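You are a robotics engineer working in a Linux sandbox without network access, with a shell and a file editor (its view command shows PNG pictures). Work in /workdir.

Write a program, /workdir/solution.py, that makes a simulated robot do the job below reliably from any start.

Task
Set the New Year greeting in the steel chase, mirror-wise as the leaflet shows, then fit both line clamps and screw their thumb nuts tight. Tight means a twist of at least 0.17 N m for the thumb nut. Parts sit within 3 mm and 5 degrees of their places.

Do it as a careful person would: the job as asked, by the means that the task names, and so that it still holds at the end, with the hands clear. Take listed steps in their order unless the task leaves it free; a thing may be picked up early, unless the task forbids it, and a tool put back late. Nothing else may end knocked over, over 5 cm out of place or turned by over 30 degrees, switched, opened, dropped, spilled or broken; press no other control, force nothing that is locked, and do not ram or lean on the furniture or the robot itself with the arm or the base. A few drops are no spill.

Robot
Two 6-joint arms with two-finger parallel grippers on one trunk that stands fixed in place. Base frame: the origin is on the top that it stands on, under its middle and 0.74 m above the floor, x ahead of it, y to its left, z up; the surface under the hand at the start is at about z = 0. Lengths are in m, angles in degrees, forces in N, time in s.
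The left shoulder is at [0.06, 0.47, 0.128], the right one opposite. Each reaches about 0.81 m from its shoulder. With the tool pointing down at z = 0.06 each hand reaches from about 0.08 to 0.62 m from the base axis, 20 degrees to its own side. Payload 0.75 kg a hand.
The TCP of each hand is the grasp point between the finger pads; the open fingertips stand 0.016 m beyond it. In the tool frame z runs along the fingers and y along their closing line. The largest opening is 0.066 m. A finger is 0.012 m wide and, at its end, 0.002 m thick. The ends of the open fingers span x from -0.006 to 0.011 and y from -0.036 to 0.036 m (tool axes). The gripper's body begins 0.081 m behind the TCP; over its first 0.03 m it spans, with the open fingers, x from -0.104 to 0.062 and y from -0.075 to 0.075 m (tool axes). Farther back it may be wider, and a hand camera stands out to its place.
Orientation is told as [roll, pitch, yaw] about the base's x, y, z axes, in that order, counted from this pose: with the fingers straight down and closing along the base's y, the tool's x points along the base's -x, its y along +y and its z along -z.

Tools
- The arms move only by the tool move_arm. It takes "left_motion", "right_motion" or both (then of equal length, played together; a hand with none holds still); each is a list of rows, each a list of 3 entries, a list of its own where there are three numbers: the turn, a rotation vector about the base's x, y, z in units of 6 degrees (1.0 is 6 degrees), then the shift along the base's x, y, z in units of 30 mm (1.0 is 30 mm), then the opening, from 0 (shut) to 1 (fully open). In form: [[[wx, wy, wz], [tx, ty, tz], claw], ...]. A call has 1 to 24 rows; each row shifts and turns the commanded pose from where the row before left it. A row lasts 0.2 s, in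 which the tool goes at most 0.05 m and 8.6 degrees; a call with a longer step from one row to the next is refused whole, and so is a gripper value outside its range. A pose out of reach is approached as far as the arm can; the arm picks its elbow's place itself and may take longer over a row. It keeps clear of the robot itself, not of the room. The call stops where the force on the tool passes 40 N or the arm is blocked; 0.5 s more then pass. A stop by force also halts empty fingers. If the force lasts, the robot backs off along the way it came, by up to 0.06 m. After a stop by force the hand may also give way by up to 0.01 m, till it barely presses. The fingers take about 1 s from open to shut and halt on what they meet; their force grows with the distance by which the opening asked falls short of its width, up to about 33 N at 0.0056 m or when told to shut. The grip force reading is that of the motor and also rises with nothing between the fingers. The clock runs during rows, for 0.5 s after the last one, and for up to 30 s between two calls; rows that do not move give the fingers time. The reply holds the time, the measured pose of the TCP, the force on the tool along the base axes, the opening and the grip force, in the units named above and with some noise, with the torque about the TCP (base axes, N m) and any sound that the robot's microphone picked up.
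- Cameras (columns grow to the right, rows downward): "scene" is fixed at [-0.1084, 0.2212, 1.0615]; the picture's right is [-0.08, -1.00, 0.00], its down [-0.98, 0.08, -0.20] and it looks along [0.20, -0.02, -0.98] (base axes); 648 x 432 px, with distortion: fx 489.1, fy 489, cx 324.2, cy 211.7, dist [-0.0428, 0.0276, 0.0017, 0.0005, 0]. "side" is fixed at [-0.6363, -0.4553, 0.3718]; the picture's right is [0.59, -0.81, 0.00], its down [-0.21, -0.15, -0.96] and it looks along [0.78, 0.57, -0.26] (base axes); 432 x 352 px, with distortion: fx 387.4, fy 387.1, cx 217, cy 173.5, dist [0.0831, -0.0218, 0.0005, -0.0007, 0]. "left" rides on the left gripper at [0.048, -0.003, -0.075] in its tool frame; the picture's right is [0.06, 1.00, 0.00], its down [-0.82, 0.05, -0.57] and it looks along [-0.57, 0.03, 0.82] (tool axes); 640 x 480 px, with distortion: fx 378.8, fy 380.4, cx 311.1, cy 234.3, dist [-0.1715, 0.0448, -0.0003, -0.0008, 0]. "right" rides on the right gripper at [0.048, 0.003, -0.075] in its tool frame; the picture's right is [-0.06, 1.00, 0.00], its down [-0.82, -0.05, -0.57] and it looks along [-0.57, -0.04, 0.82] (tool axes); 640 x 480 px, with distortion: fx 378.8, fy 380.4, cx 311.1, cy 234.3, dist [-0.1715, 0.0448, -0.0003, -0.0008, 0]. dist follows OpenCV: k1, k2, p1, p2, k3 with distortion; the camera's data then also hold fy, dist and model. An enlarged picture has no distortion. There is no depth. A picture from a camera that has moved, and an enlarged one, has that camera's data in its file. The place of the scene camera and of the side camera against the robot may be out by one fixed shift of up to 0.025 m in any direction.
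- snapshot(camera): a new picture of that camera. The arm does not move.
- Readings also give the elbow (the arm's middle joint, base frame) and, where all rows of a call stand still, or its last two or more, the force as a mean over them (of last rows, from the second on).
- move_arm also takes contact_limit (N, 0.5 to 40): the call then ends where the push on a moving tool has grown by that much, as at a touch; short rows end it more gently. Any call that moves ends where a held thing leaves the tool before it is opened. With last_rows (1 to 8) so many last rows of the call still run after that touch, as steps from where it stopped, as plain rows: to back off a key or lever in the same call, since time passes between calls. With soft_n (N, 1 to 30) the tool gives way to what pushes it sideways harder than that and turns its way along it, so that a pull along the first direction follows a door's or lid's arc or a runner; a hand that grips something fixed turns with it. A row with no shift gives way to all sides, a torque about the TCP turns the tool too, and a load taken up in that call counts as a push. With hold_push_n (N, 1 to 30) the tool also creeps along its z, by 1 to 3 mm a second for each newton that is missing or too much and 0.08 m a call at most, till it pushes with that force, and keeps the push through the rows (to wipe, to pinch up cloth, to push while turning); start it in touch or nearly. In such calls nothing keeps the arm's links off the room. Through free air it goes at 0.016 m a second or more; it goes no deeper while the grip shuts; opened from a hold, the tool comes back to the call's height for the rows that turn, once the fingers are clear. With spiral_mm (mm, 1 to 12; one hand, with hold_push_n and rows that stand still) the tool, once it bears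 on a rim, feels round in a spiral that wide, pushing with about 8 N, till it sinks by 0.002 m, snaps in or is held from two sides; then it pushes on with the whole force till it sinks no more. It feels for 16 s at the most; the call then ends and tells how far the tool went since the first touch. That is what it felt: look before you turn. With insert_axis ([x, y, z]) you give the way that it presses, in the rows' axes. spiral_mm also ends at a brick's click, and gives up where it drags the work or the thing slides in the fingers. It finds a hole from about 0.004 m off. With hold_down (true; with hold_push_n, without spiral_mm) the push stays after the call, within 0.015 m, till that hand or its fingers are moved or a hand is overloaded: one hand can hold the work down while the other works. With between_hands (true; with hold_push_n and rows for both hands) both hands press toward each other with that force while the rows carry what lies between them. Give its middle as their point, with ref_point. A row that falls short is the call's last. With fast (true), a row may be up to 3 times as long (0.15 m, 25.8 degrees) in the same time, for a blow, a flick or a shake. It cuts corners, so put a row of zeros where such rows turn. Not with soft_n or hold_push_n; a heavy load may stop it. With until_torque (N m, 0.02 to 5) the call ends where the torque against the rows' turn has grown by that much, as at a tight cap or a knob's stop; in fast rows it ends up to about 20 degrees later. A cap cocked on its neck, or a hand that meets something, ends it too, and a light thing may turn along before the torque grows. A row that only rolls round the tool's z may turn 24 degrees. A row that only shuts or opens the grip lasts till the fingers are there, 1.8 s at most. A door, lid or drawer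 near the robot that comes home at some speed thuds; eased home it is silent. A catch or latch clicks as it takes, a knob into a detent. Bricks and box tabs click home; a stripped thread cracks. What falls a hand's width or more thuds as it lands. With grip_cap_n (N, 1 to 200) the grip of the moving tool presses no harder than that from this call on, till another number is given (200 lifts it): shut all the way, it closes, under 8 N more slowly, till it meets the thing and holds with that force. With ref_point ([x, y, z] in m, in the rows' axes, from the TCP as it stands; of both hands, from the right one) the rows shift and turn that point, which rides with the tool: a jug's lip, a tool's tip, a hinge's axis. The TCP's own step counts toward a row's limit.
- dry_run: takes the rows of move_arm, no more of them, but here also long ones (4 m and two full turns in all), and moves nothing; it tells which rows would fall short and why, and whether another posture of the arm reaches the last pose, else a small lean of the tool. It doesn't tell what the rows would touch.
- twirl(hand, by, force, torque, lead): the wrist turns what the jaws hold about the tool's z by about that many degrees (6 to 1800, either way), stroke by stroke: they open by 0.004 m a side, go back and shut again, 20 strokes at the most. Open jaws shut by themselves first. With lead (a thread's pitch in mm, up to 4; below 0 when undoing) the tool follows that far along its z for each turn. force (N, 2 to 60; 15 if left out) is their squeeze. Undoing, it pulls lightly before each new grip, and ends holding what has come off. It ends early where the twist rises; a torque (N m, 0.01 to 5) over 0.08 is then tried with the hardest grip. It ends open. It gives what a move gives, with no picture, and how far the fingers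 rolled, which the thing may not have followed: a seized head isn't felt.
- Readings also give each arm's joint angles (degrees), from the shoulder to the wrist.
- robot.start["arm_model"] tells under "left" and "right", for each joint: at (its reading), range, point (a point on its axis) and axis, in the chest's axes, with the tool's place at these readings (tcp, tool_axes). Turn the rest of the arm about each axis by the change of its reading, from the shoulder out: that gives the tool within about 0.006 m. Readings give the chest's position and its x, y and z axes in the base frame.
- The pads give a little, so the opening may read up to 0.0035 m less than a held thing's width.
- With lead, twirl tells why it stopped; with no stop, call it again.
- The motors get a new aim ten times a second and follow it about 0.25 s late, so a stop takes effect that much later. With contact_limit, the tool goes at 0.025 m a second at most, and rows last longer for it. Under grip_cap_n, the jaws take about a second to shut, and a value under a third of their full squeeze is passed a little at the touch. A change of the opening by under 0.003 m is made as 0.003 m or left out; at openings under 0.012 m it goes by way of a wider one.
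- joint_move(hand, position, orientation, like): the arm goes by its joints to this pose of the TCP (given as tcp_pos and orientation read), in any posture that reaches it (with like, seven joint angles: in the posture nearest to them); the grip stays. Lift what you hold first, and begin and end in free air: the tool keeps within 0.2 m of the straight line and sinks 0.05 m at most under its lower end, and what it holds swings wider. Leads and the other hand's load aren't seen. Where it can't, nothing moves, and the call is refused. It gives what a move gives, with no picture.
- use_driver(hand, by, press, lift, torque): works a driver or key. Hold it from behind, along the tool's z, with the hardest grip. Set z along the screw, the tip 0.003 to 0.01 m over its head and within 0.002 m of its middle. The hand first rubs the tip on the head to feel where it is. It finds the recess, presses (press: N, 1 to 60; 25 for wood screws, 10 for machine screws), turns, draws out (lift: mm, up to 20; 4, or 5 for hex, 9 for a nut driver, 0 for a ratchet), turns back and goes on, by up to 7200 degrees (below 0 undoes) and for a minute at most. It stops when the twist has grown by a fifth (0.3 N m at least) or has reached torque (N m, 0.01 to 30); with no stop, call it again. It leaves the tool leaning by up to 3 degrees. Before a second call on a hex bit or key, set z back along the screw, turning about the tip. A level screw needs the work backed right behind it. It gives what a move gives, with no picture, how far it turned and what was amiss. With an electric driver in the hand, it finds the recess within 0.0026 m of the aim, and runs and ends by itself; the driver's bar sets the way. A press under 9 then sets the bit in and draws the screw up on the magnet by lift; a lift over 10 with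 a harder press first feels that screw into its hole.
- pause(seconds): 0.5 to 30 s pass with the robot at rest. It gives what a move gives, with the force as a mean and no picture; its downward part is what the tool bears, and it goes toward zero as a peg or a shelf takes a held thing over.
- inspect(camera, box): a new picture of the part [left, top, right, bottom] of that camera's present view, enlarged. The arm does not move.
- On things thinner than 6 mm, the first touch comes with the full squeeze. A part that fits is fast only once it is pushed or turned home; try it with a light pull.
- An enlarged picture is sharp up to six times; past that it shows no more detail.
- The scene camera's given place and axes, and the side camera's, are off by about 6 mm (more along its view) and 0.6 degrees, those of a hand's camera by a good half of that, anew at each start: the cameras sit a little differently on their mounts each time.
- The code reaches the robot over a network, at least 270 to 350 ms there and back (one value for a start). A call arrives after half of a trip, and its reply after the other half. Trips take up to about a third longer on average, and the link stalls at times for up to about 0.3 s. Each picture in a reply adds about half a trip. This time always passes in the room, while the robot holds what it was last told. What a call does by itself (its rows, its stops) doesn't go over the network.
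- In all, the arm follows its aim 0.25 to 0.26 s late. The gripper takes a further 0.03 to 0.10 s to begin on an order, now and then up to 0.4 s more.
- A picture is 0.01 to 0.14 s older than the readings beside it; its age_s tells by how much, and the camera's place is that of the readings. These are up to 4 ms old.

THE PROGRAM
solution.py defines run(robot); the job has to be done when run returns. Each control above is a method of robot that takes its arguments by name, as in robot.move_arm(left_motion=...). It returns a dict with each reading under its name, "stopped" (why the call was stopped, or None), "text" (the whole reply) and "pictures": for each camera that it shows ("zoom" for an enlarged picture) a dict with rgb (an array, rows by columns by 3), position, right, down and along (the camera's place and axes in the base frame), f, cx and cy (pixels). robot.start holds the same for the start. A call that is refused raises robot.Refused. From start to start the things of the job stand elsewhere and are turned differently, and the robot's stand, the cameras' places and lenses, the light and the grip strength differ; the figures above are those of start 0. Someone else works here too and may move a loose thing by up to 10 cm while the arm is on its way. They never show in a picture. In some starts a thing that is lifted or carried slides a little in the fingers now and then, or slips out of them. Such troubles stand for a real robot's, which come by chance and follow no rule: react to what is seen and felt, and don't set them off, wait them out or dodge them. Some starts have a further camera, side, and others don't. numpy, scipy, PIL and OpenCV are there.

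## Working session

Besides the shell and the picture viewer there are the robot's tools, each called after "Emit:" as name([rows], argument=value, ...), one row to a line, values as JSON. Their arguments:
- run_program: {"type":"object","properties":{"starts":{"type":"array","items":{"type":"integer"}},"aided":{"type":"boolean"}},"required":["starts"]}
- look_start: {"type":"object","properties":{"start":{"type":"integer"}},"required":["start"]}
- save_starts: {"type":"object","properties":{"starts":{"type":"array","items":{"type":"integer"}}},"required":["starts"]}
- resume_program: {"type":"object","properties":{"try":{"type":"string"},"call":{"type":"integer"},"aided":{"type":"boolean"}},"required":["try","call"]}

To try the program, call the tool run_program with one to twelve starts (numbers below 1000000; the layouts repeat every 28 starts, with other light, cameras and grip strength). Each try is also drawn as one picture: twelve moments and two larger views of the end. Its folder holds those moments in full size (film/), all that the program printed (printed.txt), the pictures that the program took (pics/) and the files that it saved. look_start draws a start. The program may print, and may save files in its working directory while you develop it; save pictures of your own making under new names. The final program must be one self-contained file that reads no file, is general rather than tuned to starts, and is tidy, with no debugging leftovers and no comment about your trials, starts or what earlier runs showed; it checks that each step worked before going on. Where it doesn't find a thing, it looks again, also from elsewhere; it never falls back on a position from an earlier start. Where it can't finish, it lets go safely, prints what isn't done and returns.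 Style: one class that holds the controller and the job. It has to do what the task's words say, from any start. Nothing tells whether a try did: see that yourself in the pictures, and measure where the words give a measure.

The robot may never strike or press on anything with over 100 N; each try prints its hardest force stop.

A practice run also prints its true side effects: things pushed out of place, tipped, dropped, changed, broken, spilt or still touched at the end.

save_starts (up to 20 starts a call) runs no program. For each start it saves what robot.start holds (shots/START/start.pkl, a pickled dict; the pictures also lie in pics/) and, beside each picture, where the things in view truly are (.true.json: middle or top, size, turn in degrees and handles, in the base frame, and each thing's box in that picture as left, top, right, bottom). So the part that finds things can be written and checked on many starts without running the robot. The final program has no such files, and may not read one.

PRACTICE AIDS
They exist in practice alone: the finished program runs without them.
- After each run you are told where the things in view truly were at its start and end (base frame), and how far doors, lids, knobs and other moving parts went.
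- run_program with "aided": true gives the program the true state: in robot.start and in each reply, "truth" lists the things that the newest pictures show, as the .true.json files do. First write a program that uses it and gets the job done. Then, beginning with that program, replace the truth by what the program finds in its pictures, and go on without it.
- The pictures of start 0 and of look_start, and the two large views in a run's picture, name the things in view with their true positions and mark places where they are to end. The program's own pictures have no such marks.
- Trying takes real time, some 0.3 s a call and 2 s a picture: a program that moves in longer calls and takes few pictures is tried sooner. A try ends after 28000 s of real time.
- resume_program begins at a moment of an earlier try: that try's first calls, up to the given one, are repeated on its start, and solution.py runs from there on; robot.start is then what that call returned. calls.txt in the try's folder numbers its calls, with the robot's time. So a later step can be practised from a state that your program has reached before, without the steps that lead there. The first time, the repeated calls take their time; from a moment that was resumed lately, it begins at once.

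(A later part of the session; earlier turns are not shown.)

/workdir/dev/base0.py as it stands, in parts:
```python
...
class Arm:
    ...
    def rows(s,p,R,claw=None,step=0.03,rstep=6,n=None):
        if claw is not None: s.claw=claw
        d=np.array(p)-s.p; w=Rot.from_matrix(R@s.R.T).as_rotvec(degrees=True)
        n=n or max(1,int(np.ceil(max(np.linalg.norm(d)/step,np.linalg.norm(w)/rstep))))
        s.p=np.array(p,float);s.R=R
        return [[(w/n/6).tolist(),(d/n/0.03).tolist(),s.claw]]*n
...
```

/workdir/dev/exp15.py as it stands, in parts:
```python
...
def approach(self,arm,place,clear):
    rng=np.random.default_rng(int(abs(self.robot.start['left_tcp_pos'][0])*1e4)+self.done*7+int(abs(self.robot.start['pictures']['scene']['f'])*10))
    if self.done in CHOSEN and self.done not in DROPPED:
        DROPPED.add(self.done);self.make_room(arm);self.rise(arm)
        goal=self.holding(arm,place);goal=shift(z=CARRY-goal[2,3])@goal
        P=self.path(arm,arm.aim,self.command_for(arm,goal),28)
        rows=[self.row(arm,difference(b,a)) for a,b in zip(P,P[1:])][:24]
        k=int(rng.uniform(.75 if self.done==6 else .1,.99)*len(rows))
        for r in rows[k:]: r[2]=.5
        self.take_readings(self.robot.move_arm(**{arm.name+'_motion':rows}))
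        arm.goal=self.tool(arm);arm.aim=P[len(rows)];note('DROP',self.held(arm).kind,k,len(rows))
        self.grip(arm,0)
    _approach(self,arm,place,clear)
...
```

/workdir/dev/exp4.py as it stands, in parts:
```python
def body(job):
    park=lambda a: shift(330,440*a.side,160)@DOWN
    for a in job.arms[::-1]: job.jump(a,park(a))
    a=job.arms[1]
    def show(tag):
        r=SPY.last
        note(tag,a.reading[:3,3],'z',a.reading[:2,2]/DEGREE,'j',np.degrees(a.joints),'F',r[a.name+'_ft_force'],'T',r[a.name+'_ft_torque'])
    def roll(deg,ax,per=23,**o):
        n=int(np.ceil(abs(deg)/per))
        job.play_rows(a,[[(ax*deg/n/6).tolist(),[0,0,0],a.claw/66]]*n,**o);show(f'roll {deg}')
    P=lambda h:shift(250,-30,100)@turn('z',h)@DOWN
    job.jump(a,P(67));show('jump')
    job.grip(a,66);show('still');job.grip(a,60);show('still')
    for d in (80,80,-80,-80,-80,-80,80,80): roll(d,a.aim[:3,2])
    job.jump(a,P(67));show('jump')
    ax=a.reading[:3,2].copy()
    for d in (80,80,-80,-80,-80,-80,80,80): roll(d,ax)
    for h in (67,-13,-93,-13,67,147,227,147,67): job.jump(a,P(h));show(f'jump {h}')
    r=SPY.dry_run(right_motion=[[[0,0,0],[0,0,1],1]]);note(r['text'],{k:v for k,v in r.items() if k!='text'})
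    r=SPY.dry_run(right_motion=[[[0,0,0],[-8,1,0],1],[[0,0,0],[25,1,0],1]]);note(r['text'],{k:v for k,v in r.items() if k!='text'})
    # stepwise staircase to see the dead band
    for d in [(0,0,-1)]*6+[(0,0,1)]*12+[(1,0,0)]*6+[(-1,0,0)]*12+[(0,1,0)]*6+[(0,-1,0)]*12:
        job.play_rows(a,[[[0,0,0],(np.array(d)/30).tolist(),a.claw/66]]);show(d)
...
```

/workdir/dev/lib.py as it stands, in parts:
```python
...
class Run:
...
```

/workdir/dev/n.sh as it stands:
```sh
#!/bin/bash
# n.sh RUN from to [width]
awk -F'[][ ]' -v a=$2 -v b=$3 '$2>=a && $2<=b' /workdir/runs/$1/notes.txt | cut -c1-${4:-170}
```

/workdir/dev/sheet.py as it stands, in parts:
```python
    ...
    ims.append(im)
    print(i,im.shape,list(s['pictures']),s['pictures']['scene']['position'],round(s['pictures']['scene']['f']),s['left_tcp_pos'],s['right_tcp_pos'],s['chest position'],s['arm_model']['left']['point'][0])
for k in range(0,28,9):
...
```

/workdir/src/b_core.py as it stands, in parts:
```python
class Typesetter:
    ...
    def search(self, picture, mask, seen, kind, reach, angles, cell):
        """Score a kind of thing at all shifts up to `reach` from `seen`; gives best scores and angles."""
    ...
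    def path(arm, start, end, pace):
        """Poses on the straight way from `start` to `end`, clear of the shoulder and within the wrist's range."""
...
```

```bash
cd /workdir; cat dev/show.py; dev/n.sh 032_start5 420 432; echo; dev/n.sh 032_start8 822 850 | grep -v "TEXT" | head -30; echo; dev/n.sh 032_start13 60 182 | grep -E "DROP|SETB|LUMP|PLACED|track space|picked" | head -40
```

```text
# show.py RUN cols width call[:kind] ... : pictures with fitted outlines, optionally cropped round the kind
import sys;sys.path.insert(0,'/workdir/dev')
from lib import *
R=Run(sys.argv[1]);ims=[]
for a in sys.argv[4:]:
    c,_,k=a.partition(':');c=int(c);p=R.pic(c);im=cv2.imread(R.files[c]);S=1;o=np.zeros(2)
    fs=[f for f in R.fits if f['call']==c and f['kind'] not in('camera','fingers')]
    if k:
        f=[f for f in fs if f['kind']==k.rstrip('-')][-1];px=project(p,apply(f['seen'],[(0,0,SIZES[f['kind']][2])]))[0]
        o=np.clip(px-(107,80),0,(640-214,480-160)).astype(int);S=3
        im=cv2.resize(im[o[1]:o[1]+160,o[0]:o[0]+214],None,fx=3,fy=3,interpolation=cv2.INTER_CUBIC)
    if not k.endswith('-'):
      for f in fs:
        for x in (project(p,apply(f['seen'],shape_of(f['kind']).points))-o+.5)*S-.5:
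            if abs(x).max()<3000: cv2.circle(im,tuple(np.round(x).astype(int)),1,(0,0,255) if f['kind']!='chase' else (0,255,255),-1)
    cv2.putText(im,a,(5,20),0,.7,(255,0,255),2);ims.append(im)
mont(ims,int(sys.argv[2]),int(sys.argv[3]))
[420 626s] DROP space 5 6
[421 627s] SETBACK the space slipped out
[421 627s] STEP 6 space
[425 631s]    spot [278.6 139.7] 90 Y:0.73@310,60,8/-94
[429 639s]    spot [259.7 126.8] 30 
[429 639s]  LUMP space [259.7 126.8] none true space [259. 129.  21.] tilt 90

[828 1376s]    spot [301.7  39.6] 30 Y:0.59@274,71,8/-106
[833 1382s]    spot [309.2  51.3] 30 
[833 1382s]  LUMP space [301.7  39.6] [310.1  52.    0.  -61.5] [17.1 16.8] true space [308.  54.   5.] tilt 90
[833 1382s]  NO PLAN
[840 1394s]    spot [326.4 -88.2] 90 clamp:0.80@360,-168,7/-84
[844 1400s]    spot [ 367.6 -156.2] 90 nut:0.96@369,-244,7/0 clamp:0.94@360,-168,7/-83 2:0.84@313,-198,7/-83
[848 1406s]    spot [ 373. -240.] 90 nut:0.98@369,-243,7/-0

[91 144s]    track space  OK sh 0.87 vis 1.00 like 1.00 surp 0.3 [ 0.4 -0.   1.1 -0.  -0.  -0. ]
[93 147s]    track space  OK sh 0.89 vis 1.00 like 1.00 surp 1.0 [ 0.3  0.2  0.4 -0.   0.1 -0.2]
[95 149s]    track space  OK sh 0.97 vis 1.00 like 1.00 surp 1.1 [ 0.1  0.2 -0.2 -0.   0.  -0.1]
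[96 151s]   picked [-0.9  0.  -1.2] op 17.0 N 21.7
[98 154s] DROP space 5 7
[99 156s] SETBACK the space slipped out
[107 167s]  LUMP space [306.6 -90.6] [310.7 -85.8   0.   67.9] [18.5 17.5] true space [307. -84.   5.] tilt 90
[114 179s]   picked [-0.1  0.  -0.6] op 17.0 N 22.0
[125 199s]  LUMP space [ 292.9 -196.6] [ 293.2 -196.7    7.   -40.6] [18.7 17.6] true space [ 288. -195.   12.] tilt 90
[132 214s]   picked [ 0.1  0.  -0. ] op 17.0 N 22.2
[143 233s]  LUMP space [ 290.3 -188.4] none true space [ 290. -194.   17.] tilt 180
[148 242s]    track space  OK sh 0.92 vis 1.00 like 1.00 surp 0.1 [ 0.1 -0.   0.3 -0.   0.  -0. ]
[150 244s]    track space  OK sh 0.84 vis 1.00 like 1.00 surp 0.6 [ 0.2 -0.1  0.8 -0.  -0.1 -0. ]
[152 246s]    track space  OK sh 0.88 vis 1.00 like 1.00 surp 1.3 [ 0.5  0.2  0.9 -0.1  0.1  0. ]
[153 248s]   picked [ 0.4  0.  -0.1] op 17.0 N 22.2
[157 253s]    track space held OK sh 1.00 vis 0.44 like 1.00 surp 1.0 [-1.   0.1 -2.2 -0.1 -0.6 -0.1]
[159 255s]    track space held OK sh 1.00 vis 0.44 like 1.00 surp 0.9 [-0.9  0.1 -2.1 -0.1 -0.4 -0.1]
[168 273s]    track space  FAIL sh 0.27 vis 1.00 like 1.00 surp 0.2 [-0.3 -0.1 -0.   0.  -0.   0.2]
[168 273s]    track space  FAIL sh 0.29 vis 1.00 like 1.00 surp 4.9 [ 2.6 -3.2  7.9  0.5 -0.  -0. ]
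[170 275s]    track space  FAIL sh 0.35 vis 1.00 like 1.00 surp 4.6 [ 1.5 -3.2  7.7  0.5 -0.   0.1]
[171 275s] SETBACK the space is not where it was
[179 292s]  LUMP space [284.9  -7.3] none true space [286. -11.  21.] tilt 147
```

```bash
cd /workdir; python - <<'E'
import cv2,glob,numpy as np
def f(run,c): return glob.glob(f'runs/{run}/pics/{c:03d}_*.png')[0]
ims=[]
for r,c in (('032_start5',429),('032_start8',833),('032_start13',168),('032_start13',179)):
    try: im=cv2.imread(f(r,c))
    except Exception as e: print(e, sorted(glob.glob(f'runs/{r}/pics/*'))[:5]); continue
    cv2.putText(im,f'{r} {c}',(5,20),0,.7,(255,0,255),2);ims.append(im)
if len(ims)==4: cv2.imwrite('tmp/m.png',np.vstack([np.hstack(ims[:2]),np.hstack(ims[2:])]))
E
cat dev/lib.py; dev/n.sh 032_start13 153 172
```

```text
list index out of range ['runs/032_start5/pics/000_left.json', 'runs/032_start5/pics/000_left.png', 'runs/032_start5/pics/000_right.json', 'runs/032_start5/pics/000_right.png', 'runs/032_start5/pics/000_scene.json']
list index out of range ['runs/032_start8/pics/000_left.json', 'runs/032_start8/pics/000_left.png', 'runs/032_start8/pics/000_right.json', 'runs/032_start8/pics/000_right.png', 'runs/032_start8/pics/000_scene.json']
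list index out of range ['runs/032_start13/pics/000_left.json', 'runs/032_start13/pics/000_left.png', 'runs/032_start13/pics/000_right.json', 'runs/032_start13/pics/000_right.png', 'runs/032_start13/pics/000_scene.json']
import sys,pickle,json,glob,os,numpy as np,cv2
exec(open('/workdir/src/a_head.py').read()+open('/workdir/src/b_core.py').read()+open('/workdir/src/c_job.py').read())
np.set_printoptions(precision=2,suppress=True,linewidth=220)
sys.path.insert(0,'/workdir/dev')
from mont import mont
def load_pic(f):
    d=json.load(open(f[:-4]+'.json')); d['rgb']=cv2.imread(f)[...,::-1].copy(); return d
class Run:
    def __init__(s,name):
        s.d='/workdir/runs/'+name; s.L=pickle.load(open(s.d+'/log.pkl','rb')); s.log=s.L['log']; s.fits=s.L['fits']
        if 'pics' in s.L:
            mine=sorted(glob.glob(s.d+'/pics/*.png'),key=lambda f:int(os.path.basename(f).split('_')[0]));s.files=dict(zip(s.L['pics'],mine[len(mine)-len(s.L['pics']):]));return
        mine=sorted(glob.glob(s.d+'/pics/*.png'),key=lambda f:int(os.path.basename(f).split('_')[0]))
        files=(s.L.get('files') or []);n=sum(l[0]=='snapshot' for l in s.log)-len(files);files=files+mine[len(mine)-n:]
        s.files=dict(zip([i+1 for i,l in enumerate(s.log) if l[0] in('snapshot','inspect')],files))
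    def pic(s,call): return Typesetter.as_picture(load_pic(s.files[call]))
    def fit(s,call,kind): return [f for f in s.fits if f['call']==call and f['kind']==kind][-1]
def flat(pic,plane,half,cell):
    im,_=Typesetter.overhead(pic,pic.clear,plane,int(half/cell),cell); return np.clip(im,0,255).astype(np.uint8)[...,::-1].copy()
def six(T):
    v=pose_step(T); v[3:]/=DEGREE; return v
[153 248s]   picked [ 0.4  0.  -0.1] op 17.0 N 22.2
[157 253s]    track space held OK sh 1.00 vis 0.44 like 1.00 surp 1.0 [-1.   0.1 -2.2 -0.1 -0.6 -0.1]
[157 253s]    track chase  OK sh 0.81 vis 0.34 like 1.00 surp 0.5 [ 0.2 -0.3  0.2 -0.  -0.   0.1]
[159 255s]    track space held OK sh 1.00 vis 0.44 like 1.00 surp 0.9 [-0.9  0.1 -2.1 -0.1 -0.4 -0.1]
[159 255s]    track chase  OK sh 0.78 vis 0.32 like 1.00 surp 0.4 [-0.  -0.1  0.2 -0.   0.   0. ]
[160 257s]   above [41.1 21.4 19.4  0.  -0.1  0.1] err [ 0.2  0.4 -0.6] F [-16.4   2.   -0.9] op 17.0
[162 265s] STOP stopped in row 2 (right hand): it sank and bears again, or is held from two sides; the com
[162 265s] TEXT ['the right tool went since the first touch: [-0.0008, 0.0009, -0.0083]']
[162 265s]   sunk/2 [38.4 20.4  6.9  0.1  0.6 -0.4] err [0. 0. 0.] F [ 1.2 -1.   4.5] op 17.0
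[165 269s]   release [45.7 22.5 14.7  0.1  1.3  0.2] err [-5.5  1.5  6.9] F [-15.7   1.8   4.1] op 17.0
[168 273s]    track chase  OK sh 0.94 vis 0.42 like 1.00 surp 0.4 [ 0.   0.2  0.1 -0.  -0.  -0. ]
[168 273s]    track space  FAIL sh 0.27 vis 1.00 like 1.00 surp 0.2 [-0.3 -0.1 -0.   0.  -0.   0.2]
[168 273s]    track space  FAIL sh 0.29 vis 1.00 like 1.00 surp 4.9 [ 2.6 -3.2  7.9  0.5 -0.  -0. ]
[170 275s]    track space  FAIL sh 0.35 vis 1.00 like 1.00 surp 4.6 [ 1.5 -3.2  7.7  0.5 -0.   0.1]
[171 275s]    spot [290.5 -12.3] 16 
[171 275s]    spot [290.5 -12.3] 110 
[171 275s] SETBACK the space is not where it was
[171 275s] STEP 0 space
```

```bash
cd /workdir; python - <<'E'
import sys;sys.path.insert(0,'dev')
from lib import *
R=Run('032_start13')
for c in range(158,168):
    n,kw,r=R.log[c]
    if n=='move_arm':
        m=np.array([np.r_[np.array(x[0])*6,np.array(x[1])*30,x[2]] for x in kw['right_motion']])
        print(c,len(m),'sum',m[:,:6].sum(0),'first',m[0,3:6],{k:v for k,v in kw.items() if 'motion' not in k},'\n    ',np.array(r['right_tcp_pos'])*1e3,r['right_joint angles'],r['right_ft_force'],r['right_opening'])
ims=[]
for r,c in (('032_start5',429),('032_start8',833),('032_start13',168),('032_start13',179)):
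    R=Run(r);im=cv2.imread(R.files[c]);cv2.putText(im,f'{r} {c}',(5,20),0,.7,(255,0,255),2);ims.append(im)
cv2.imwrite('tmp/m.png',np.vstack([np.hstack(ims[:2]),np.hstack(ims[2:])]))
E
grep -h " release" runs/029_*/notes.txt | awk '{print}' | python -c "
import sys,re
import numpy as np
Z=[]
for l in sys.stdin:
    m=re.search(r'release \[(.*?)\] err \[(.*?)\]',l)
    if m:
        a=np.array(m[1].split(),float);e=np.array(m[2].split(),float)
        if abs(abs(a[1])-21)<4 and abs(a[0])<100: Z.append(a[2])
Z=np.array(Z);print(len(Z),np.percentile(Z,[0,5,25,50,75,95,99,100]))
"
```

```text
158 2 sum [ 1.92 -1.03  0.25  0.49  1.06  2.66] first [0.53 1.07 8.6 ] {} 
     [293.2  -8.2  52.2] [62.3, 37.9, 0.0, 66.9, 2.5, 76.4, -6.8] [7.0, 11.1, 1.2] 0.017
160 1 sum [ 1.27 -0.68 -0.2   0.68  1.1   2.89] first [0.68 1.1  2.89] {} 
     [293.2  -7.8  47.4] [62.3, 37.9, 0.0, 67.9, 2.5, 74.9, -6.8] [8.0, 14.4, -0.9] 0.017
161 4 sum [ -2.06   1.09  -0.17  -1.44  -2.07 -30.78] first [ -1.53  -2.13 -23.66] {} 
     [294.2  -6.2  42.8] [62.3, 38.0, 0.0, 68.4, 2.5, 73.5, -6.4] [2.2, 5.5, 12.1] 0.0172
162 2 sum [-0. -0. -0.  0.  0.  0.] first [0. 0. 0.] {'hold_push_n': 4, 'spiral_mm': 3, 'insert_axis': [0, 0, -1]} 
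     [293.4  -5.2  34.9] [62.4, 38.6, 0.0, 69.1, 2.5, 72.2, -6.2] [-1.4, -0.7, 4.5] 0.017
163 3 sum [ 2.1  -1.05  0.3   2.31 -4.36 26.47] first [ 3.92  0.24 26.14] {} 
     [294.3  -8.8  49. ] [62.1, 36.3, 0.0, 70.3, 2.6, 72.2, -7.0] [6.4, 14.0, -1.3] 0.017
164 3 sum [ -1.96   1.02  -0.03  -4.86  -6.16 -21.15] first [ -3.54  -3.05 -21.04] {} 
     [292.5 -12.5  42.7] [62.1, 36.1, 0.0, 72.0, 2.6, 71.1, -7.1] [7.3, 13.7, 6.2] 0.017
165 1 sum [-0.43  0.22  0.05 -1.26 -2.02 -0.35] first [-1.26 -2.02 -0.35] {} 
     [292.3 -13.   42.7] [62.1, 36.0, 0.0, 72.2, 2.6, 71.0, -7.1] [7.6, 13.9, 4.1] 0.017
166 1 sum [-0.  0.  0.  0.  0.  0.] first [0. 0. 0.] {} 
     [292.1 -12.9  42.7] [62.1, 36.0, 0.0, 72.2, 2.7, 71.0, -7.1] [-0.9, -2.2, -0.5] 0.0291
167 3 sum [ 2.81 -1.43  0.19  2.35  4.52 57.05] first [ 3.11  5.66 35.69] {} 
     [290.9 -15.4  81.6] [62.1, 32.9, 0.0, 69.8, 2.5, 76.2, -6.8] [0.0, -0.1, -5.6] 0.0291
151 [ 7.3   7.6   7.9   8.2   9.   12.   13.75 17.5 ]
```

View /workdir/tmp/m.png

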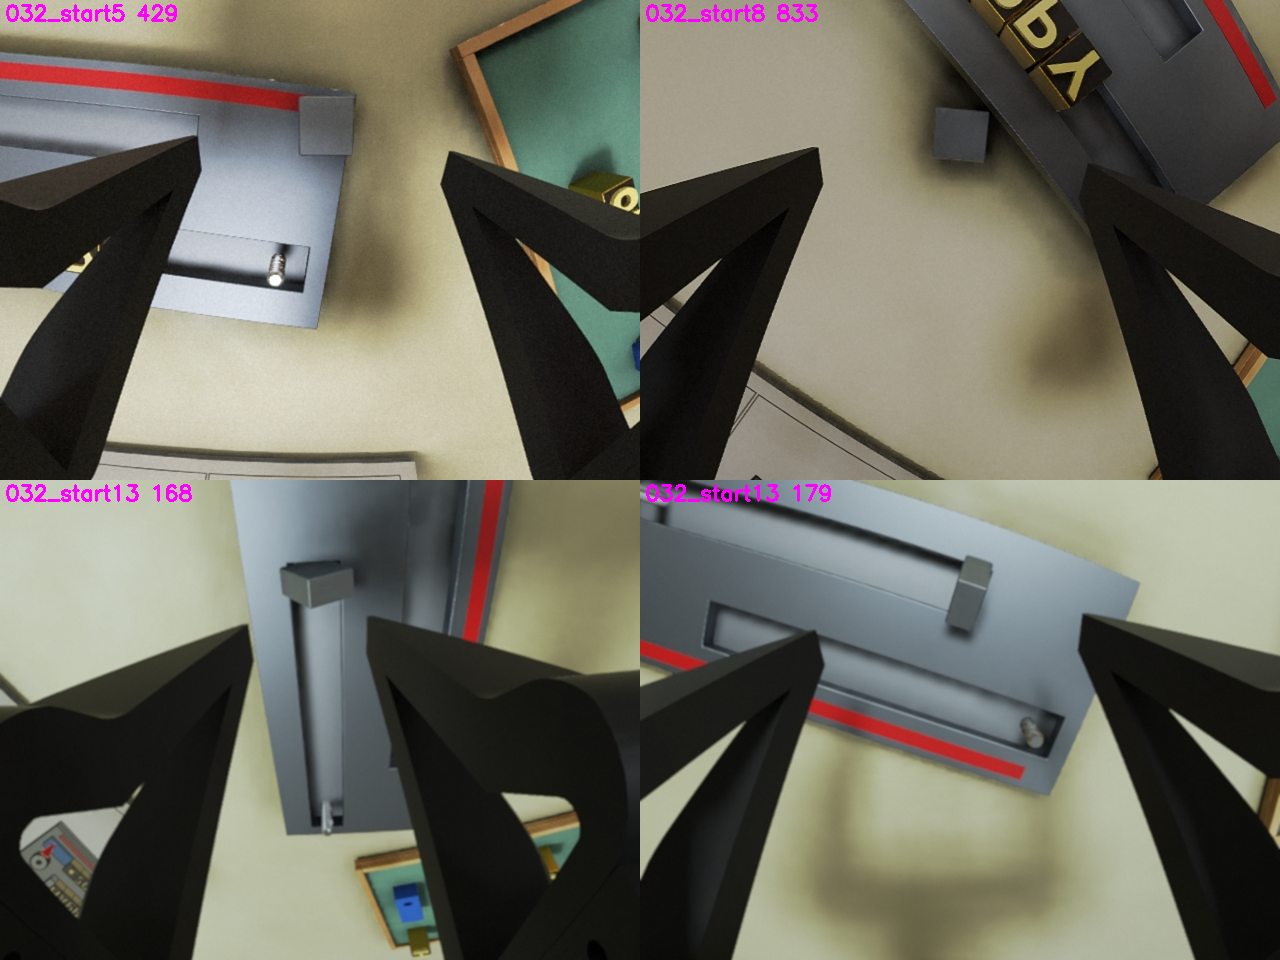

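```bash
cd /workdir; python - <<'E'
import re,glob,numpy as np
for f in sorted(glob.glob('runs/02[6-9]_*/notes.txt')+glob.glob('runs/03*/notes.txt')):
    step=None;prev=''
    L=open(f).read().split('\n')
    for i,l in enumerate(L):
        if 'STEP' in l: step=l.split('STEP')[1]
        if 'sunk' in l: prev=l
        m=re.search(r'release \[(.*?)\] err \[(.*?)\]',l)
        if m:
            a=np.array(m[1].split(),float)
            if abs(abs(a[1])-21)<4 and abs(a[0])<100 and a[2]>10.3:
                nx=next((x for x in L[i:] if 'PLACED' in x or 'SETBACK' in x),'')
                print(f.split('/')[1],step,'|',prev[:50],'|',l[:100],'|',nx[12:70])
E
```

```text
028_start4  3 P | [874 1338s]   sunk/1 [-7.  20.7 10.9  0.1  0.1 -0. | [876 1341s]   release [-0.7 20.9 10.7 -0.1 -0.2 -0.3] err [-0.1 -0.1  2.7] F [-12.6   2.4   3. ] op  |   PLACED P [ 0.4 -0.1 -0.   0.   0.1 -0.1] chase [240.   4
028_start54  3 P | [1249 2085s]   sunk/2 [-8.1 21.1  7.4 -0.3  0.  -0 | [1251 2088s]   release [-1.4 20.6 17.5 -0.5  1.   0.4] err [-6.6 -0.3  9.6] F [-14.4  -6.8  -2.4] op |    PLACED P [-3.1  0.2  0.  -0.  -0.2 -0.1] chase [363.9  
029_start10  13 clamp | [398 514s]   sunk/1 [ -74.6   20.9   23.5    3.6   | [400 518s]   release [ -73.9   20.6   11.6    0.4    0.5 -180. ] err [-0.3 -0.5  3.1] F [-11.8   0.6 |  PLACED clamp [-0.2 -0.2  0.1  0.  -0.1 -0.1] chase [130.2
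029_start10  14 clamp | [437 595s]   sunk/1 [ 73.  -20.8  24.   -0.    2.4 | [439 599s]   release [ 73.6 -21.1  11.3  -0.2   0.5  -0. ] err [ 0.1 -0.1  2.8] F [12.  -3.4  4.9] o |  PLACED clamp [ 0.3  0.2  0.   0.  -0.6 -0.1] chase [129.6
029_start11  13 clamp | [417 553s]   sunk/1 [ -73.7   21.    23.8    3.4   | [419 557s]   release [-73.8  21.4  12.   -0.2  -0.4 179.9] err [-0.1  0.4  3.5] F [-9.2 -5.9  4.5] o |  PLACED clamp [-0.6 -0.1  0.1 -0.   0.   0. ] chase [ 187.
029_start11  14 clamp | [442 588s]   sunk/1 [ 73.8 -21.2  23.5  -0.    2.2 | [444 593s]   release [ 73.5 -20.8  11.1   0.3   0.2  -0.1] err [-0.1  0.1  2.6] F [11.1  0.8  4.6] o |  PLACED clamp [-0.1 -0.1  0.1  0.   0.1  0.3] chase [ 187.
029_start20  6 space | [233 300s]   sunk/1 [-49.2  21.2  10.9   0.1  -0.1 | [234 301s]   release [-44.3  21.3  10.9   0.3  -0.2   0.1] err [0.  0.2 2.9] F [-15.   -6.6   8.4] o |  PLACED space [ 0.6  0.3  0.  -0.1  0.  -0.1] chase [269.7
029_start20  13 clamp | [392 496s]   sunk/1 [ -73.7   21.2   23.2    3.9   | [394 501s]   release [-73.   21.5  11.8  -0.6  -0.5 179.8] err [0.6 0.4 3.3] F [-10.   -5.9   6.1] o |  PLACED clamp [-0.2 -0.3  0.1  0.  -0.1  0. ] chase [269.2
029_start20  14 clamp | [433 570s]   sunk/1 [ 73.7 -21.   13.7  -0.    0.3 | [434 571s]   release [ 73.6 -20.9  13.6  -0.    0.2   0. ] err [-0.   0.1  5.1] F [-2.3  0.8 15.3] o |  PLACED clamp [-0.4 -0.1  0.1  0.  -0.1  0.1] chase [268.6
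029_start21  13 clamp | [432 583s]   sunk/1 [ -73.5   21.3   24.     3.4   | [435 591s]   release [ -73.8   21.6   12.1    0.1    0.1 -180. ] err [-0.1  0.5  3.6] F [-0.6 -0.7   |  PLACED clamp [ 0.2 -0.1  0.   0.1 -0.2 -0.1] chase [ 271.
029_start21  14 clamp | [458 621s]   sunk/1 [ 74.2 -20.6  23.9  -0.1   2.4 | [461 629s]   release [ 73.6 -21.3  12.    0.5   0.2   0.2] err [-0.1 -0.5  3.5] F [12.8 -3.2  3.3] o |  PLACED clamp [ 0.3  0.1  0.   0.  -0.6 -0.4] chase [ 271.
029_start25  2 A | [138 194s]   sunk/2 [ 9.5 21.8  7.7  0.3 -0.2 -0.1 | [139 195s]   release [16.1 23.  17.5  0.3 -0.8 -0.2] err [0.9 1.8 9.5] F [-14.9  -9.4  -1.3] op 17.0 | ETBACK the A is not where it was
029_start25  13 clamp | [446 599s]   sunk/1 [-73.4  20.4  23.1  -3.5   0.3 | [448 604s]   release [ -73.4   20.8   11.6    0.4    0.5 -180. ] err [ 0.2 -0.3  3. ] F [-6.8 -5.8   |  PLACED clamp [ 0.2 -0.1  0.1  0.1 -0.1  0.1] chase [ 160.
029_start25  14 clamp | [471 635s]   sunk/1 [ 74.  -21.   23.6  -0.    2.3 | [473 639s]   release [ 73.3 -20.3  11.8  -0.1   0.6  -0.2] err [-0.2  0.7  3.2] F [10.4  3.7  5.6] o |  PLACED clamp [ 0.4 -0.2  0.   0.1 -0.4 -0.1] chase [ 160.
029_start26  11 2 | [359 474s]   sunk/1 [ 25.1 -21.2   9.5  -0.   -0.  | [364 480s]   release [ 20.6 -20.7  10.5  -0.5  -0.8   0.1] err [4.8 0.5 2.4] F [ 23.2 -17.1  -2.8] o |  PLACED 2 [ 1.5  0.2  0.1 -0.   0.1 -0.1] chase [364.4  64
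029_start26  13 clamp | [408 538s]   sunk/1 [ -73.9   21.5   22.7    3.8   | [410 542s]   release [-73.5  20.9  12.7  -1.    0.  179.8] err [-0.  -0.1  4.2] F [-10.6   8.    6.3 |  PLACED clamp [ 0.4 -0.2  0.  -0.  -0.4 -0.3] chase [364. 
029_start26  14 clamp | [443 593s]   sunk/1 [ 73.8 -21.7  23.5   0.    2.4 | [445 598s]   release [ 73.5 -21.2  11.6  -0.2   0.   -0.2] err [-0.2 -0.1  3.1] F [13.   9.3  4.2] o |  PLACED clamp [-0.5 -0.1  0.1  0.  -0.1 -0.2] chase [363.8
029_start3  13 clamp | [411 556s]   sunk/1 [ -73.7   21.4   23.8    3.6   | [414 564s]   release [ -73.7   21.9   12.5    0.4   -0.4 -179.7] err [-0.1  1.   4. ] F [-12.7  -1.7 |  PLACED clamp [ 0.1 -0.1  0.1  0.  -0.   0.7] chase [147.3
029_start3  14 clamp | [437 595s]   sunk/1 [ 73.5 -20.7  23.5   0.1   2.3 | [440 603s]   release [ 73.2 -20.9  12.   -0.3  -0.1  -0. ] err [-0.5  0.2  3.5] F [16.7 -4.8  6.8] o |  PLACED clamp [ 0.2 -0.3  0.  -0.  -0.5  0.1] chase [147.5
029_start37  13 clamp | [412 585s]   sunk/1 [ -73.7   21.8   24.2    3.3   | [414 589s]   release [ -73.8   21.3   10.9    0.3    0.6 -179.8] err [-0.2  0.1  2.4] F [-5.1 -9.4   |  PLACED clamp [-0.2 -0.2  0.1  0.  -0.1  0. ] chase [ 161.
029_start37  14 clamp | [437 622s]   sunk/1 [ 73.5 -21.3  23.8  -0.2   2.3 | [439 626s]   release [ 72.6 -20.6  11.5  -0.3   0.6   0.1] err [-0.9  0.5  2.9] F [12.4  6.9  3.9] o |  PLACED clamp [-0.3  0.   0.1  0.   0.1  0.1] chase [ 161.
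029_start38  1 H | [118 172s]   sunk/1 [27.4 21.1 12.  -0.  -0.1 -0.  | [123 178s]   release [31.7 21.1 10.8 -0.   0.7  0. ] err [-4.8  0.1  2.8] F [-28.9   0.5   6.9] op 1 |  PLACED H [ 0.4  0.3 -0.  -0.   0.2  0. ] chase [127.8   7
029_start38  13 clamp | [403 532s]   sunk/1 [ -73.2   21.    23.8    3.3   | [405 536s]   release [-73.5  21.2  12.6  -0.5  -0.4 179.8] err [0.1 0.2 4.1] F [-15.4   0.7   8.8] o |  PLACED clamp [-0.1  0.1  0.1 -0.  -0.   0. ] chase [128.5
029_start9  13 clamp | [419 571s]   sunk/1 [-74.   20.8  23.4  -3.2  -0.1 | [421 576s]   release [-73.8  21.1  11.9  -0.4  -0.6 179.9] err [-0.1 -0.   3.3] F [-7.6 -9.5  8.3] o |  PLACED clamp [ 0.  -0.4  0.1  0.   0.   0.1] chase [ 160.
029_start9  14 clamp | [447 614s]   sunk/1 [ 73.1 -20.9  13.9   0.1   0.4 | [448 616s]   release [ 73.2 -20.9  13.9  -0.    0.3   0. ] err [-0.4  0.1  5.3] F [-3.2 -2.1 14.1] o |  PLACED clamp [-0.1  0.1  0.1 -0.  -0.  -0.2] chase [ 160.
032_start13  0 space | [162 265s]   sunk/2 [38.4 20.4  6.9  0.1  0.6 -0.4 | [165 269s]   release [45.7 22.5 14.7  0.1  1.3  0.2] err [-5.5  1.5  6.9] F [-15.7   1.8   4.1] op 1 | ETBACK the space is not where it was
032_start14  6 space | [379 592s]   sunk/2 [-48.7  21.2   7.7   0.   -0.3 | [380 593s]   release [-43.3  21.4  13.3  -0.   -0.4  -0.2] err [0.9 0.4 5.3] F [-15.1  -6.7   0.4] o |  PLACED space [ 0.4  0.3 -0.  -0.1 -0.   0.6] chase [167.3
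032_start14  9 2 | [490 769s]   sunk/2 [ -0.4 -20.6   7.8  -0.6   0.  | [491 771s]   release [ -8.8 -22.3  17.3  -0.6   0.9   0.1] err [-0.5 -1.   9.3] F [18.6 -0.8 -2.1] o | ETBACK the 2 is not where it was
032_start14  13 clamp | [723 1148s]   sunk/1 [-73.6  20.8  23.5  -3.7  -0. | [726 1157s]   release [-73.3  20.8  10.7  -0.4  -0.2 180. ] err [ 0.3 -0.2  2.2] F [-9.6 -2.2  1.6]  |   PLACED clamp [-0.1  0.   0.1 -0.  -0.1 -0.1] chase [167.
032_start14  14 clamp | [749 1190s]   sunk/1 [ 73.7 -21.5  22.4  -0.1   2. | [752 1198s]   release [ 73.9 -21.2  12.4   0.4   0.6  -0.1] err [ 0.4 -0.3  3.8] F [14.1 -0.9  7.4]  |   PLACED clamp [-0.1 -0.   0.1  0.  -0.1 -0.1] chase [167.
032_start15  13 clamp | [1336 2145s]   sunk/1 [ -72.6   21.4   25.2    4.2 | [1339 2153s]   release [-72.   21.5  13.3  -1.1  -0.1 179.8] err [1.4 0.5 4.7] F [-9.1 -3.   5.1] op |    PLACED clamp [ 0.1 -0.1  0.1 -0.  -0.  -0.1] chase [246
032_start15  14 clamp | [1362 2184s]   sunk/1 [ 73.8 -21.2  23.7  -0.    2 | [1365 2192s]   release [ 73.8 -21.2  10.5   0.3   0.1   0.1] err [ 0.1 -0.3  2. ] F [11.1 -6.1  3.1] |    PLACED clamp [-0.2  0.   0.1  0.  -0.1 -0.3] chase [245
032_start2  13 clamp | [1192 1852s]   sunk/1 [-73.1  21.4  24.2  -3.8  -0 | [1194 1857s]   release [-73.3  21.1  11.7  -0.3  -0.5 179.9] err [0.4 0.  3.2] F [-8.9 -9.5  3.9] op |    PLACED clamp [-0.3 -0.1  0.1 -0.  -0.1  0.4] chase [ 20
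032_start2  14 clamp | [1256 1951s]   sunk/2 [ 70.2 -20.5  15.4  -0.5   2 | [1259 1960s]   release [ 71.2 -21.1  11.3   0.    0.6  -0.1] err [-2.3 -0.1  2.8] F [11.2  0.3  4.6] |    PLACED clamp [ 0.5 -0.   0.   0.  -0.5 -0.4] chase [ 20
032_start5  1 H | [246 378s]   sunk/1 [26.4 21.2 10.7  0.1  0.1 -0.  | [247 379s]   release [32.2 21.3 10.4  0.2 -0.2 -0. ] err [-0.2  0.2  2.4] F [-13.5  -8.6   0.2] op 1 |  PLACED H [-1.1  0.4 -0.1 -0.1  0.1 -0.2] chase [286.8  32
032_start7  13 clamp | [764 1127s]   sunk/1 [ -74.5   20.9   22.3    3.3  | [766 1131s]   release [-74.3  20.9  10.5  -0.5  -0.1 179.9] err [-0.8 -0.1  1.9] F [-10.   -3.6   3. |   PLACED clamp [ 0.3  0.   0.  -0.  -0.4 -0.1] chase [187.
032_start7  14 clamp | [789 1162s]   sunk/1 [ 74.2 -21.2  22.8  -0.    2. | [791 1166s]   release [ 74.2 -20.8  11.9  -0.    0.3   0. ] err [0.6 0.2 3.4] F [10.6 -3.3  7.4] op  |   PLACED clamp [ 0.1  0.   0.1 -0.1 -0.3 -0.2] chase [187.
032_start8  4 P | [228 329s]   sunk/2 [-16.9  21.4   8.   -0.4  -0.3 | [230 331s]   release [-15.8  20.9  11.7   0.2   1.   -0.1] err [-3.2 -0.2  3.7] F [-17.5   1.8  -1.8 |  PLACED P [-0.3 -0.1 -0.   0.  -0.  -0.2] chase [ 244.9   
```

```bash
cd /workdir; python - <<'E'
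import sys;sys.path.insert(0,'dev')
from lib import *
import re
shown=0
for d in sorted(glob.glob('runs/02[3-9]_*')+glob.glob('runs/03*')):
    try: L=pickle.load(open(d+'/log.pkl','rb'))['log']
    except Exception: continue
    N=open(d+'/notes.txt').read()
    for c,(n,kw,r) in L.items():
        if n=='move_arm' and 'spiral_mm' in kw and isinstance(r,dict) and r.get('stopped') and c+1 in L and L[c+1][0]=='move_arm':
            if not shown: print(r['stopped']);shown=1
            m=re.search(rf'\[{c} \d+s\]\s+sunk/2 \[(.*?)\]',N)
            if not m: continue
            a=np.array(m[1].split(),float)
            if a[2]>11: continue
            h='left' if 'left_motion' in kw else 'right'
            r2=L[c+1][2];rows=np.array([x[1] for x in L[c+1][1][h+'_motion']])*30
            p0=np.array(r[h+'_tcp_pos'])*1e3;p1=np.array(r2[h+'_tcp_pos'])*1e3
            j0=np.array(r[h+'_joint angles']);j1=np.array(r2[h+'_joint angles'])
            print(d[5:],c,'z',a[2],'cmd',rows.sum(0),'moved',p1-p0,'dj',(j1-j0)[[1,3,5]],'Fz',r[h+'_ft_force'][2],r2[h+'_ft_force'][2])
E
```

```text
stopped in row 2 (right hand): it sank and bears again, or is held from two sides; the commanded pose is now the measured one
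024_start48 394 z 10.7 cmd [ 3.64 -4.87 27.46] moved [ 1.  -0.7 12.1] dj [-1.1 -0.8  1.7] Fz 3.6 -8.5
028_start54 1249 z 7.4 cmd [ 1.44  0.71 23.27] moved [ 0.7 -0.2  8.9] dj [-1.1  0.2  0. ] Fz 4.7 -2.2
029_start25 138 z 7.7 cmd [-3.48 -8.11  6.86] moved [-1.5 -6.2  9.8] dj [ 0.3 -2.5  1.7] Fz 1.8 -1.3
029_start37 221 z 7.4 cmd [-0.97 -5.34  4.63] moved [-1.6 -1.9  1.6] dj [ 0.  -0.3  0.1] Fz 4.9 -2.6
032_start13 162 z 6.9 cmd [ 2.31 -4.36 26.47] moved [ 0.9 -3.6 14.1] dj [-2.3  1.2  0. ] Fz 4.5 -1.3
032_start14 379 z 7.7 cmd [-0.25 -9.93  3.99] moved [-0.5 -5.3  5.6] dj [ 0.3 -1.7  1.3] Fz 3.3 0.4
032_start14 442 z 7.8 cmd [ 2.36  3.44 -3.38] moved [0.4 1.7 0.6] dj [ 0.  -0.2  0.7] Fz 2.1 -2.4
032_start14 490 z 7.8 cmd [-1.18 12.2   8.67] moved [-0.6  8.1  9.6] dj [ 0.2 -2.3  1.4] Fz 4.2 -2.1
032_start8 228 z 8.0 cmd [-1.88  3.18 25.31] moved [-0.7  2.1  9.3] dj [-1.2  0.6 -0.9] Fz 4.2 -2.3
```

```bash
cd /workdir; python - <<'E'
import sys;sys.path.insert(0,'dev')
from lib import *
import re
for d in ['029_start25','029_start37','032_start14','032_start8','032_start13','028_start54']:
    d='runs/'+d
    L=pickle.load(open(d+'/log.pkl','rb'))['log'];N=open(d+'/notes.txt').read()
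    cmd={};lead={};sp={}
    for c,(n,kw,r) in L.items():
        if not isinstance(r,dict): continue
        if n=='joint_move': cmd[kw['hand']]=np.array(kw['position'])*1e3;sp[kw['hand']]=''
        if n=='move_arm':
            h='left' if 'left_motion' in kw else 'right'
            if h not in cmd: continue
            cmd[h]=cmd[h]+np.array([x[1] for x in kw[h+'_motion']]).sum(0)*30
            if r.get('stopped'): cmd[h]=np.array(r[h+'_tcp_pos'])*1e3;sp[h]='S' if 'spiral_mm' in kw else 'x'
            lead[c]=(h[0],sp[h],(cmd[h]-np.array(r[h+'_tcp_pos'])*1e3)[2])
    out=[]
    for m in re.finditer(r'\[(\d+) \d+s\]\s+release \[(.*?)\]',N):
        c=int(m[1]);a=np.array(m[2].split(),float)
        if abs(abs(a[1])-21)<4 and abs(a[0])<60 and c+2 in lead: out.append('%s%s%.0f'%lead[c+2])
    print(d,' '.join(out))
E
```

```text
runs/029_start25 r19 l30 lS18 r23 r24 l27 l28 l27 r26 r24 r25 r23 l28 l31
runs/029_start37 l25 l23 l23 r31 l21 lS13 r36 l18 r34 l20 r32 r30 r31
runs/032_start14 r23 l28 l28 r25 l26 l24 lS12 lS15 r31 rS15 l19 r26 l25 r23
runs/032_start8 l30 l28 l28 l26 rS19 l25
runs/032_start13 rS15
runs/028_start54 l25 r38 r36 lS18
```

```bash
cd /workdir; python - <<'E'
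import sys;sys.path.insert(0,'dev')
from lib import *
import re
for d in ['029_start25','029_start37','029_start3','029_start10','029_start20','029_start26']:
    d='runs/'+d
    L=pickle.load(open(d+'/log.pkl','rb'))['log']
    cmd={};sp={};out=[];roll=None
    for c,(n,kw,r) in L.items():
        if not isinstance(r,dict): continue
        if n=='joint_move': cmd[kw['hand']]=np.array(kw['position'])*1e3;sp[kw['hand']]=''
        if n=='move_arm':
            h='left' if 'left_motion' in kw else 'right'
            if h not in cmd: continue
            cmd[h]=cmd[h]+np.array([x[1] for x in kw[h+'_motion']]).sum(0)*30
            if r.get('stopped'): cmd[h]=np.array(r[h+'_tcp_pos'])*1e3;sp[h]='x'
            if 'until_torque' in kw: roll=c
            if roll and c==roll+2: out.append('%s%s%.0f'%(h[0],sp[h],(cmd[h]-np.array(r[h+'_tcp_pos'])*1e3)[2]))
    print(d,' '.join(out))
E
grep -h "STOP" runs/02[4-9]*/notes.txt runs/03*/notes.txt | sed 's/\[.*s\] //; s/row [0-9]*//; s/(.*hand)//' | cut -c1-70 | sed 's/[0-9.]\+/N/g' | sort | uniq -c
```

```text
runs/029_start25 l21 l22 l21 l23 l23 l21 l21 lx15 r18 r17 r16 r14 r18 r14 r17 rx10
runs/029_start37 l18 l17 l17 l15 l17 l17 l18 lx11 r28 r36 r28 r35 r34 r34 r35 r34 r33 r31 r31 r33 r33 r33 r32 r33 r34 r32 r32 r33 r32 r32 r32 r32 r31 r32 r31 r30 r31 r31 r30 r30 r26 r31 r30 r31 r32 r31 r31 r30 r30 r30 r29 r31 r31 r30 r30 r30 r31 r31 r31 r31 r30 rx16 rx15 rx15
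runs/029_start3 l16 l17 l15 l15 l16 l16 l17 lx13 r22 r20 r20 r21 r21 r21 r21 rx13
runs/029_start10 l17 l19 l17 l17 l17 l18 l18 lx12 r21 r19 r18 r18 r19 r20 r19 rx13
runs/029_start20 l21 l19 l19 l17 l18 l19 l18 lx12 r23 r24 r25 r24 r24 r23 r25 rx15
runs/029_start26 r30 r30 r29 r29 r30 r29 r30 rx19 l25 l23 l22 l23 l24 l23 l24 lx15
      2     if selfNdone>=STOP_AT: raise RuntimeError('enough')
     17 STOP stopped in  : it sank and bears again, or is held from two sides;
      1 STOP stopped in  : the force on the tool passed its limit at N N (the
     11 STOP stopped in  : the held thing left the tool; the commanded pose is
     36 STOP stopped in  : the torque grew by the amount asked; the commanded 
```

```bash
cd /workdir; grep -nE "DROP|LUMP|SETBACK|plan|picked|sunk|release|PLACED" runs/032_start12/notes.txt | awk -F'[][ ]' '$2>=270 && $2<=345' | cut -d: -f2- | cut -c1-150; python - <<'E'
import sys;sys.path.insert(0,'dev')
from lib import *
R=Run('032_start12')
last=None
for c,T in R.L['truths'].items():
    for t in T or []:
        if t['name'].lower().startswith('y ') or ' y ' in t['name'].lower():
            s=(np.round(np.array(t['centre'])*1e3).tolist(),t.get('tilt'))
            if s!=last and c>250: print(c,s)
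            last=s
E
echo; grep -E "PLACED|TRUTH" runs/032_start8/notes.txt | cut -c1-200; grep -E "SETBACK|DROP|LUMP nut|sunk|above|track nut held" runs/032_start2/notes.txt | awk -F'[][ ]' '$2>=1260' | cut -c1-150 | head -40
```

```text
[281 395s] SETBACK the right arm does not get there
[282 395s]  LUMP space [168.5  31.4] [158.9  28.7  16.    8.9] [26.5 24.6] true space [158.  27.  22.] tilt 58
[283 395s]  plan right lump cost 4.2 head -0 tilt 0 [162.3  29.2] -> [ 161.1 -167.2    7. ] J [ 0. 71. 69.] [ -0.  49. -89.]
[289 410s]   picked [-0.   0.  -1.8] op 19.2 N 21.4
[294 420s]   release [ 179.2  -81.8    7.2    0.4    0.2 -127.5] err [-0.3  1.5  1.1] F [ 0.3 -0.2  9.7] op 17.0
[300 430s]  LUMP space [ 161.1 -167.2] [ 163.9 -168.2    7.   -21.4] [19.  18.3] true space [ 164. -167.   12.] tilt 90
[301 430s]  plan right lump cost 2.7 head 180 tilt 35 [ 153.  -163.9] -> [ 158.4 -161.3   16.3] J [-35.  65. -45.] [  62.   51. -132.]
[307 445s]   picked [ 1.   0.  -2.1] op 17.0 N 21.6
[312 454s]   release [173.4 -83.9  15.  -13.5  78.2  16.3] err [ 0.4  0.2 -0.4] F [-0.2  0.7  3.9] op 17.0
[319 465s]  LUMP space [ 158.4 -161.3] none true space [ 163. -164.   17.] tilt 180
[320 465s]  plan right space cost 2.4 head 180 tilt -16 [ 161.8 -163.6]
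[329 482s]   picked [-0.7  0.  -2.7] op 17.0 N 21.1
[340 512s] SETBACK the space does not go in
[340 512s]   sunk/4 [-50.2  22.   63.7   0.4   1.8  -2.9] err [2.6 0.9 7.6] F [ 7.4 -6.6 -2.3] op 17.0
254 ([188.0, 66.0, 20.0], 0)
343 ([186.0, 68.0, 20.0], 0)
345 ([187.0, 67.0, 20.0], 0)
352 ([184.0, 75.0, 16.0], 90)
370 ([183.0, 79.0, 16.0], 90)
389 ([182.0, 81.0, 16.0], 90)
444 ([182.0, 82.0, 16.0], 90)

[141 210s]   PLACED space [-0.7  0.1 -0.1 -0.1  0.2  0.3] chase [ 245.9   46.5 -106.6]
[163 239s]   PLACED H [-0.4  0.2 -0.1  0.   0.1  0. ] chase [ 245.7   46.6 -106.5]
[185 265s]   PLACED A [-0.5 -0.  -0.  -0.  -0.  -0.3] chase [ 245.4   46.7 -106.5]
[207 293s]   PLACED P [-0.2  0.3 -0.  -0.1  0.   0.1] chase [ 245.4   46.6 -106.5]
[233 334s]   PLACED P [-0.3 -0.1 -0.   0.  -0.  -0.2] chase [ 244.9   46.3 -106.6]
[258 368s]   PLACED Y [-0.5  0.2 -0.  -0.  -0.  -0.1] chase [ 244.9   46.7 -106.5]
[1355 2307s] TRUTH space:0.7/0/0 H:0.6/0/0 A:1.1/0/0 P:0.8/0/0 P:0.8/1/0 Y:1.0/0/0 space:45.9/115/90 star:268.9/25/0 7:232.1/23/0 2:239.1/25/0 0:308.0/23/0 2:250.0/23/0 star:225.1/23/0 clamp:204.6/155
[1276 1984s] DROP nut 5 10
[1277 1985s] SETBACK the nut slipped out
[1294 2008s]    track nut held FAIL sh 0.54 vis 0.88 like 1.00 surp 3.5 [-1.   0.9  1.7 -0.5 -1.2 -0. ]
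[1296 2010s]    track nut held FAIL sh 0.54 vis 0.88 like 1.00 surp 3.1 [-0.8  0.9  1.2 -0.4 -0.9 -0. ]
[1297 2011s]   above [-87.9  19.   30.7  -0.4   0.7  42.9] err [-1.8 -1.9 -2.3] F [-6.1 -6.5  0.5] op 24.9
[1298 2013s]   sunk/1 [-84.1  22.5  25.9   0.1  -0.6  42.8] err [1.7 1.4 2.4] F [1.4 2.4 5.1] op 24.9
[1299 2013s]    track nut held FAIL sh 0.43 vis 0.88 like 1.00 surp 2.5 [-0.8  0.7  1.2 -0.3 -0.8 -0. ]
[1299 2013s] SETBACK the nut does not sit on its stud
[1303 2017s]    track nut held FAIL sh 0.54 vis 0.88 like 1.00 surp 3.3 [-1.   0.9  1.7 -0.4 -1.3 -0. ]
[1305 2019s]    track nut held FAIL sh 0.57 vis 0.88 like 1.00 surp 3.2 [-0.9  0.9  1.5 -0.4 -1.2 -0. ]
[1306 2021s]   above [-86.1  21.6  32.5  -0.    0.   42.8] err [-0.1  0.6 -0.5] F [1.4 1.5 3.8] op 24.9
[1307 2022s]   sunk/1 [-85.2  20.4  23.5   0.   -0.2  42.6] err [ 0.8 -0.6 -0. ] F [0.9 1.  3.9] op 23.8
[1308 2022s]    track nut held FAIL sh 0.44 vis 0.86 like 1.00 surp 0.9 [-0.1  0.1  0.7 -0.1 -1.1 -0. ]
[1308 2022s] SETBACK the nut does not sit on its stud
[1312 2027s]    track nut held FAIL sh 0.47 vis 0.86 like 1.00 surp 1.7 [-0.9  0.4  1.3 -0.2 -0.9 -0. ]
[1314 2029s]    track nut held FAIL sh 0.38 vis 0.86 like 1.00 surp 1.5 [-0.8  0.3  1.  -0.3 -0.7 -0. ]
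[1315 2030s]   above [-85.6  21.   33.    0.1   0.   42.9] err [ 0.4 -0.  -0. ] F [1.4 2.4 4.2] op 23.8
[1316 2032s]   sunk/1 [-86.5  19.9  24.4   0.1  -0.1  42.8] err [-0.5 -1.2  0.9] F [0.4 1.1 3.4] op 23.8
[1317 2032s]    track nut held FAIL sh 0.44 vis 0.86 like 1.00 surp 0.7 [-0.2  0.1  0.4 -0.1 -0.9 -0. ]
[1317 2032s] SETBACK the nut does not sit on its stud
[1325 2044s] SETBACK the nut needs a new grip
[1338 2059s]    track nut held OK sh 1.00 vis 0.85 like 1.00 surp 1.7 [-1.2  0.1  1.8 -0.2 -1.  -0. ]
[1340 2061s]    track nut held OK sh 1.00 vis 0.85 like 1.00 surp 0.9 [-0.5 -0.   1.  -0.1 -0.  -0. ]
[1341 2063s]   above [-87.8  19.1  30.6  -0.2   0.   42.7] err [-1.8 -1.8 -2.4] F [1.5 1.3 3.6] op 23.8
[1342 2064s]   sunk/1 [-85.2  22.1  25.4   0.   -0.1  42.9] err [0.8 1.1 1.9] F [-3.6 -4.8  5.8] op 23.8
[1343 2064s]    track nut held OK sh 1.00 vis 0.85 like 1.00 surp 1.0 [-0.5 -0.1  1.1 -0.  -0.2 -0. ]
[1495 2256s]    track nut held OK sh 0.99 vis 0.86 like 1.00 surp 1.1 [-0.4 -0.2  0.6  0.1 -1.2  0. ]
[1497 2258s]    track nut held OK sh 0.99 vis 0.86 like 1.00 surp 0.4 [-0.1 -0.   0.3 -0.1 -0.2 -0. ]
[1498 2260s]   above [  86.5  -21.3   32.6    0.3   -0.2 -177.8] err [ 0.5 -0.2 -0.4] F [9.2 1.5 0.1] op 23.5
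[1499 2261s]   sunk/1 [  85.3  -20.5   25.4   -0.1    0.2 -178.4] err [-0.7  0.5  1.9] F [-1.2 -0.   9.8] op 23.5
[1500 2261s]    track nut held OK sh 0.91 vis 0.86 like 1.00 surp 0.5 [-0.2 -0.   0.3  0.  -0.2  0. ]
```

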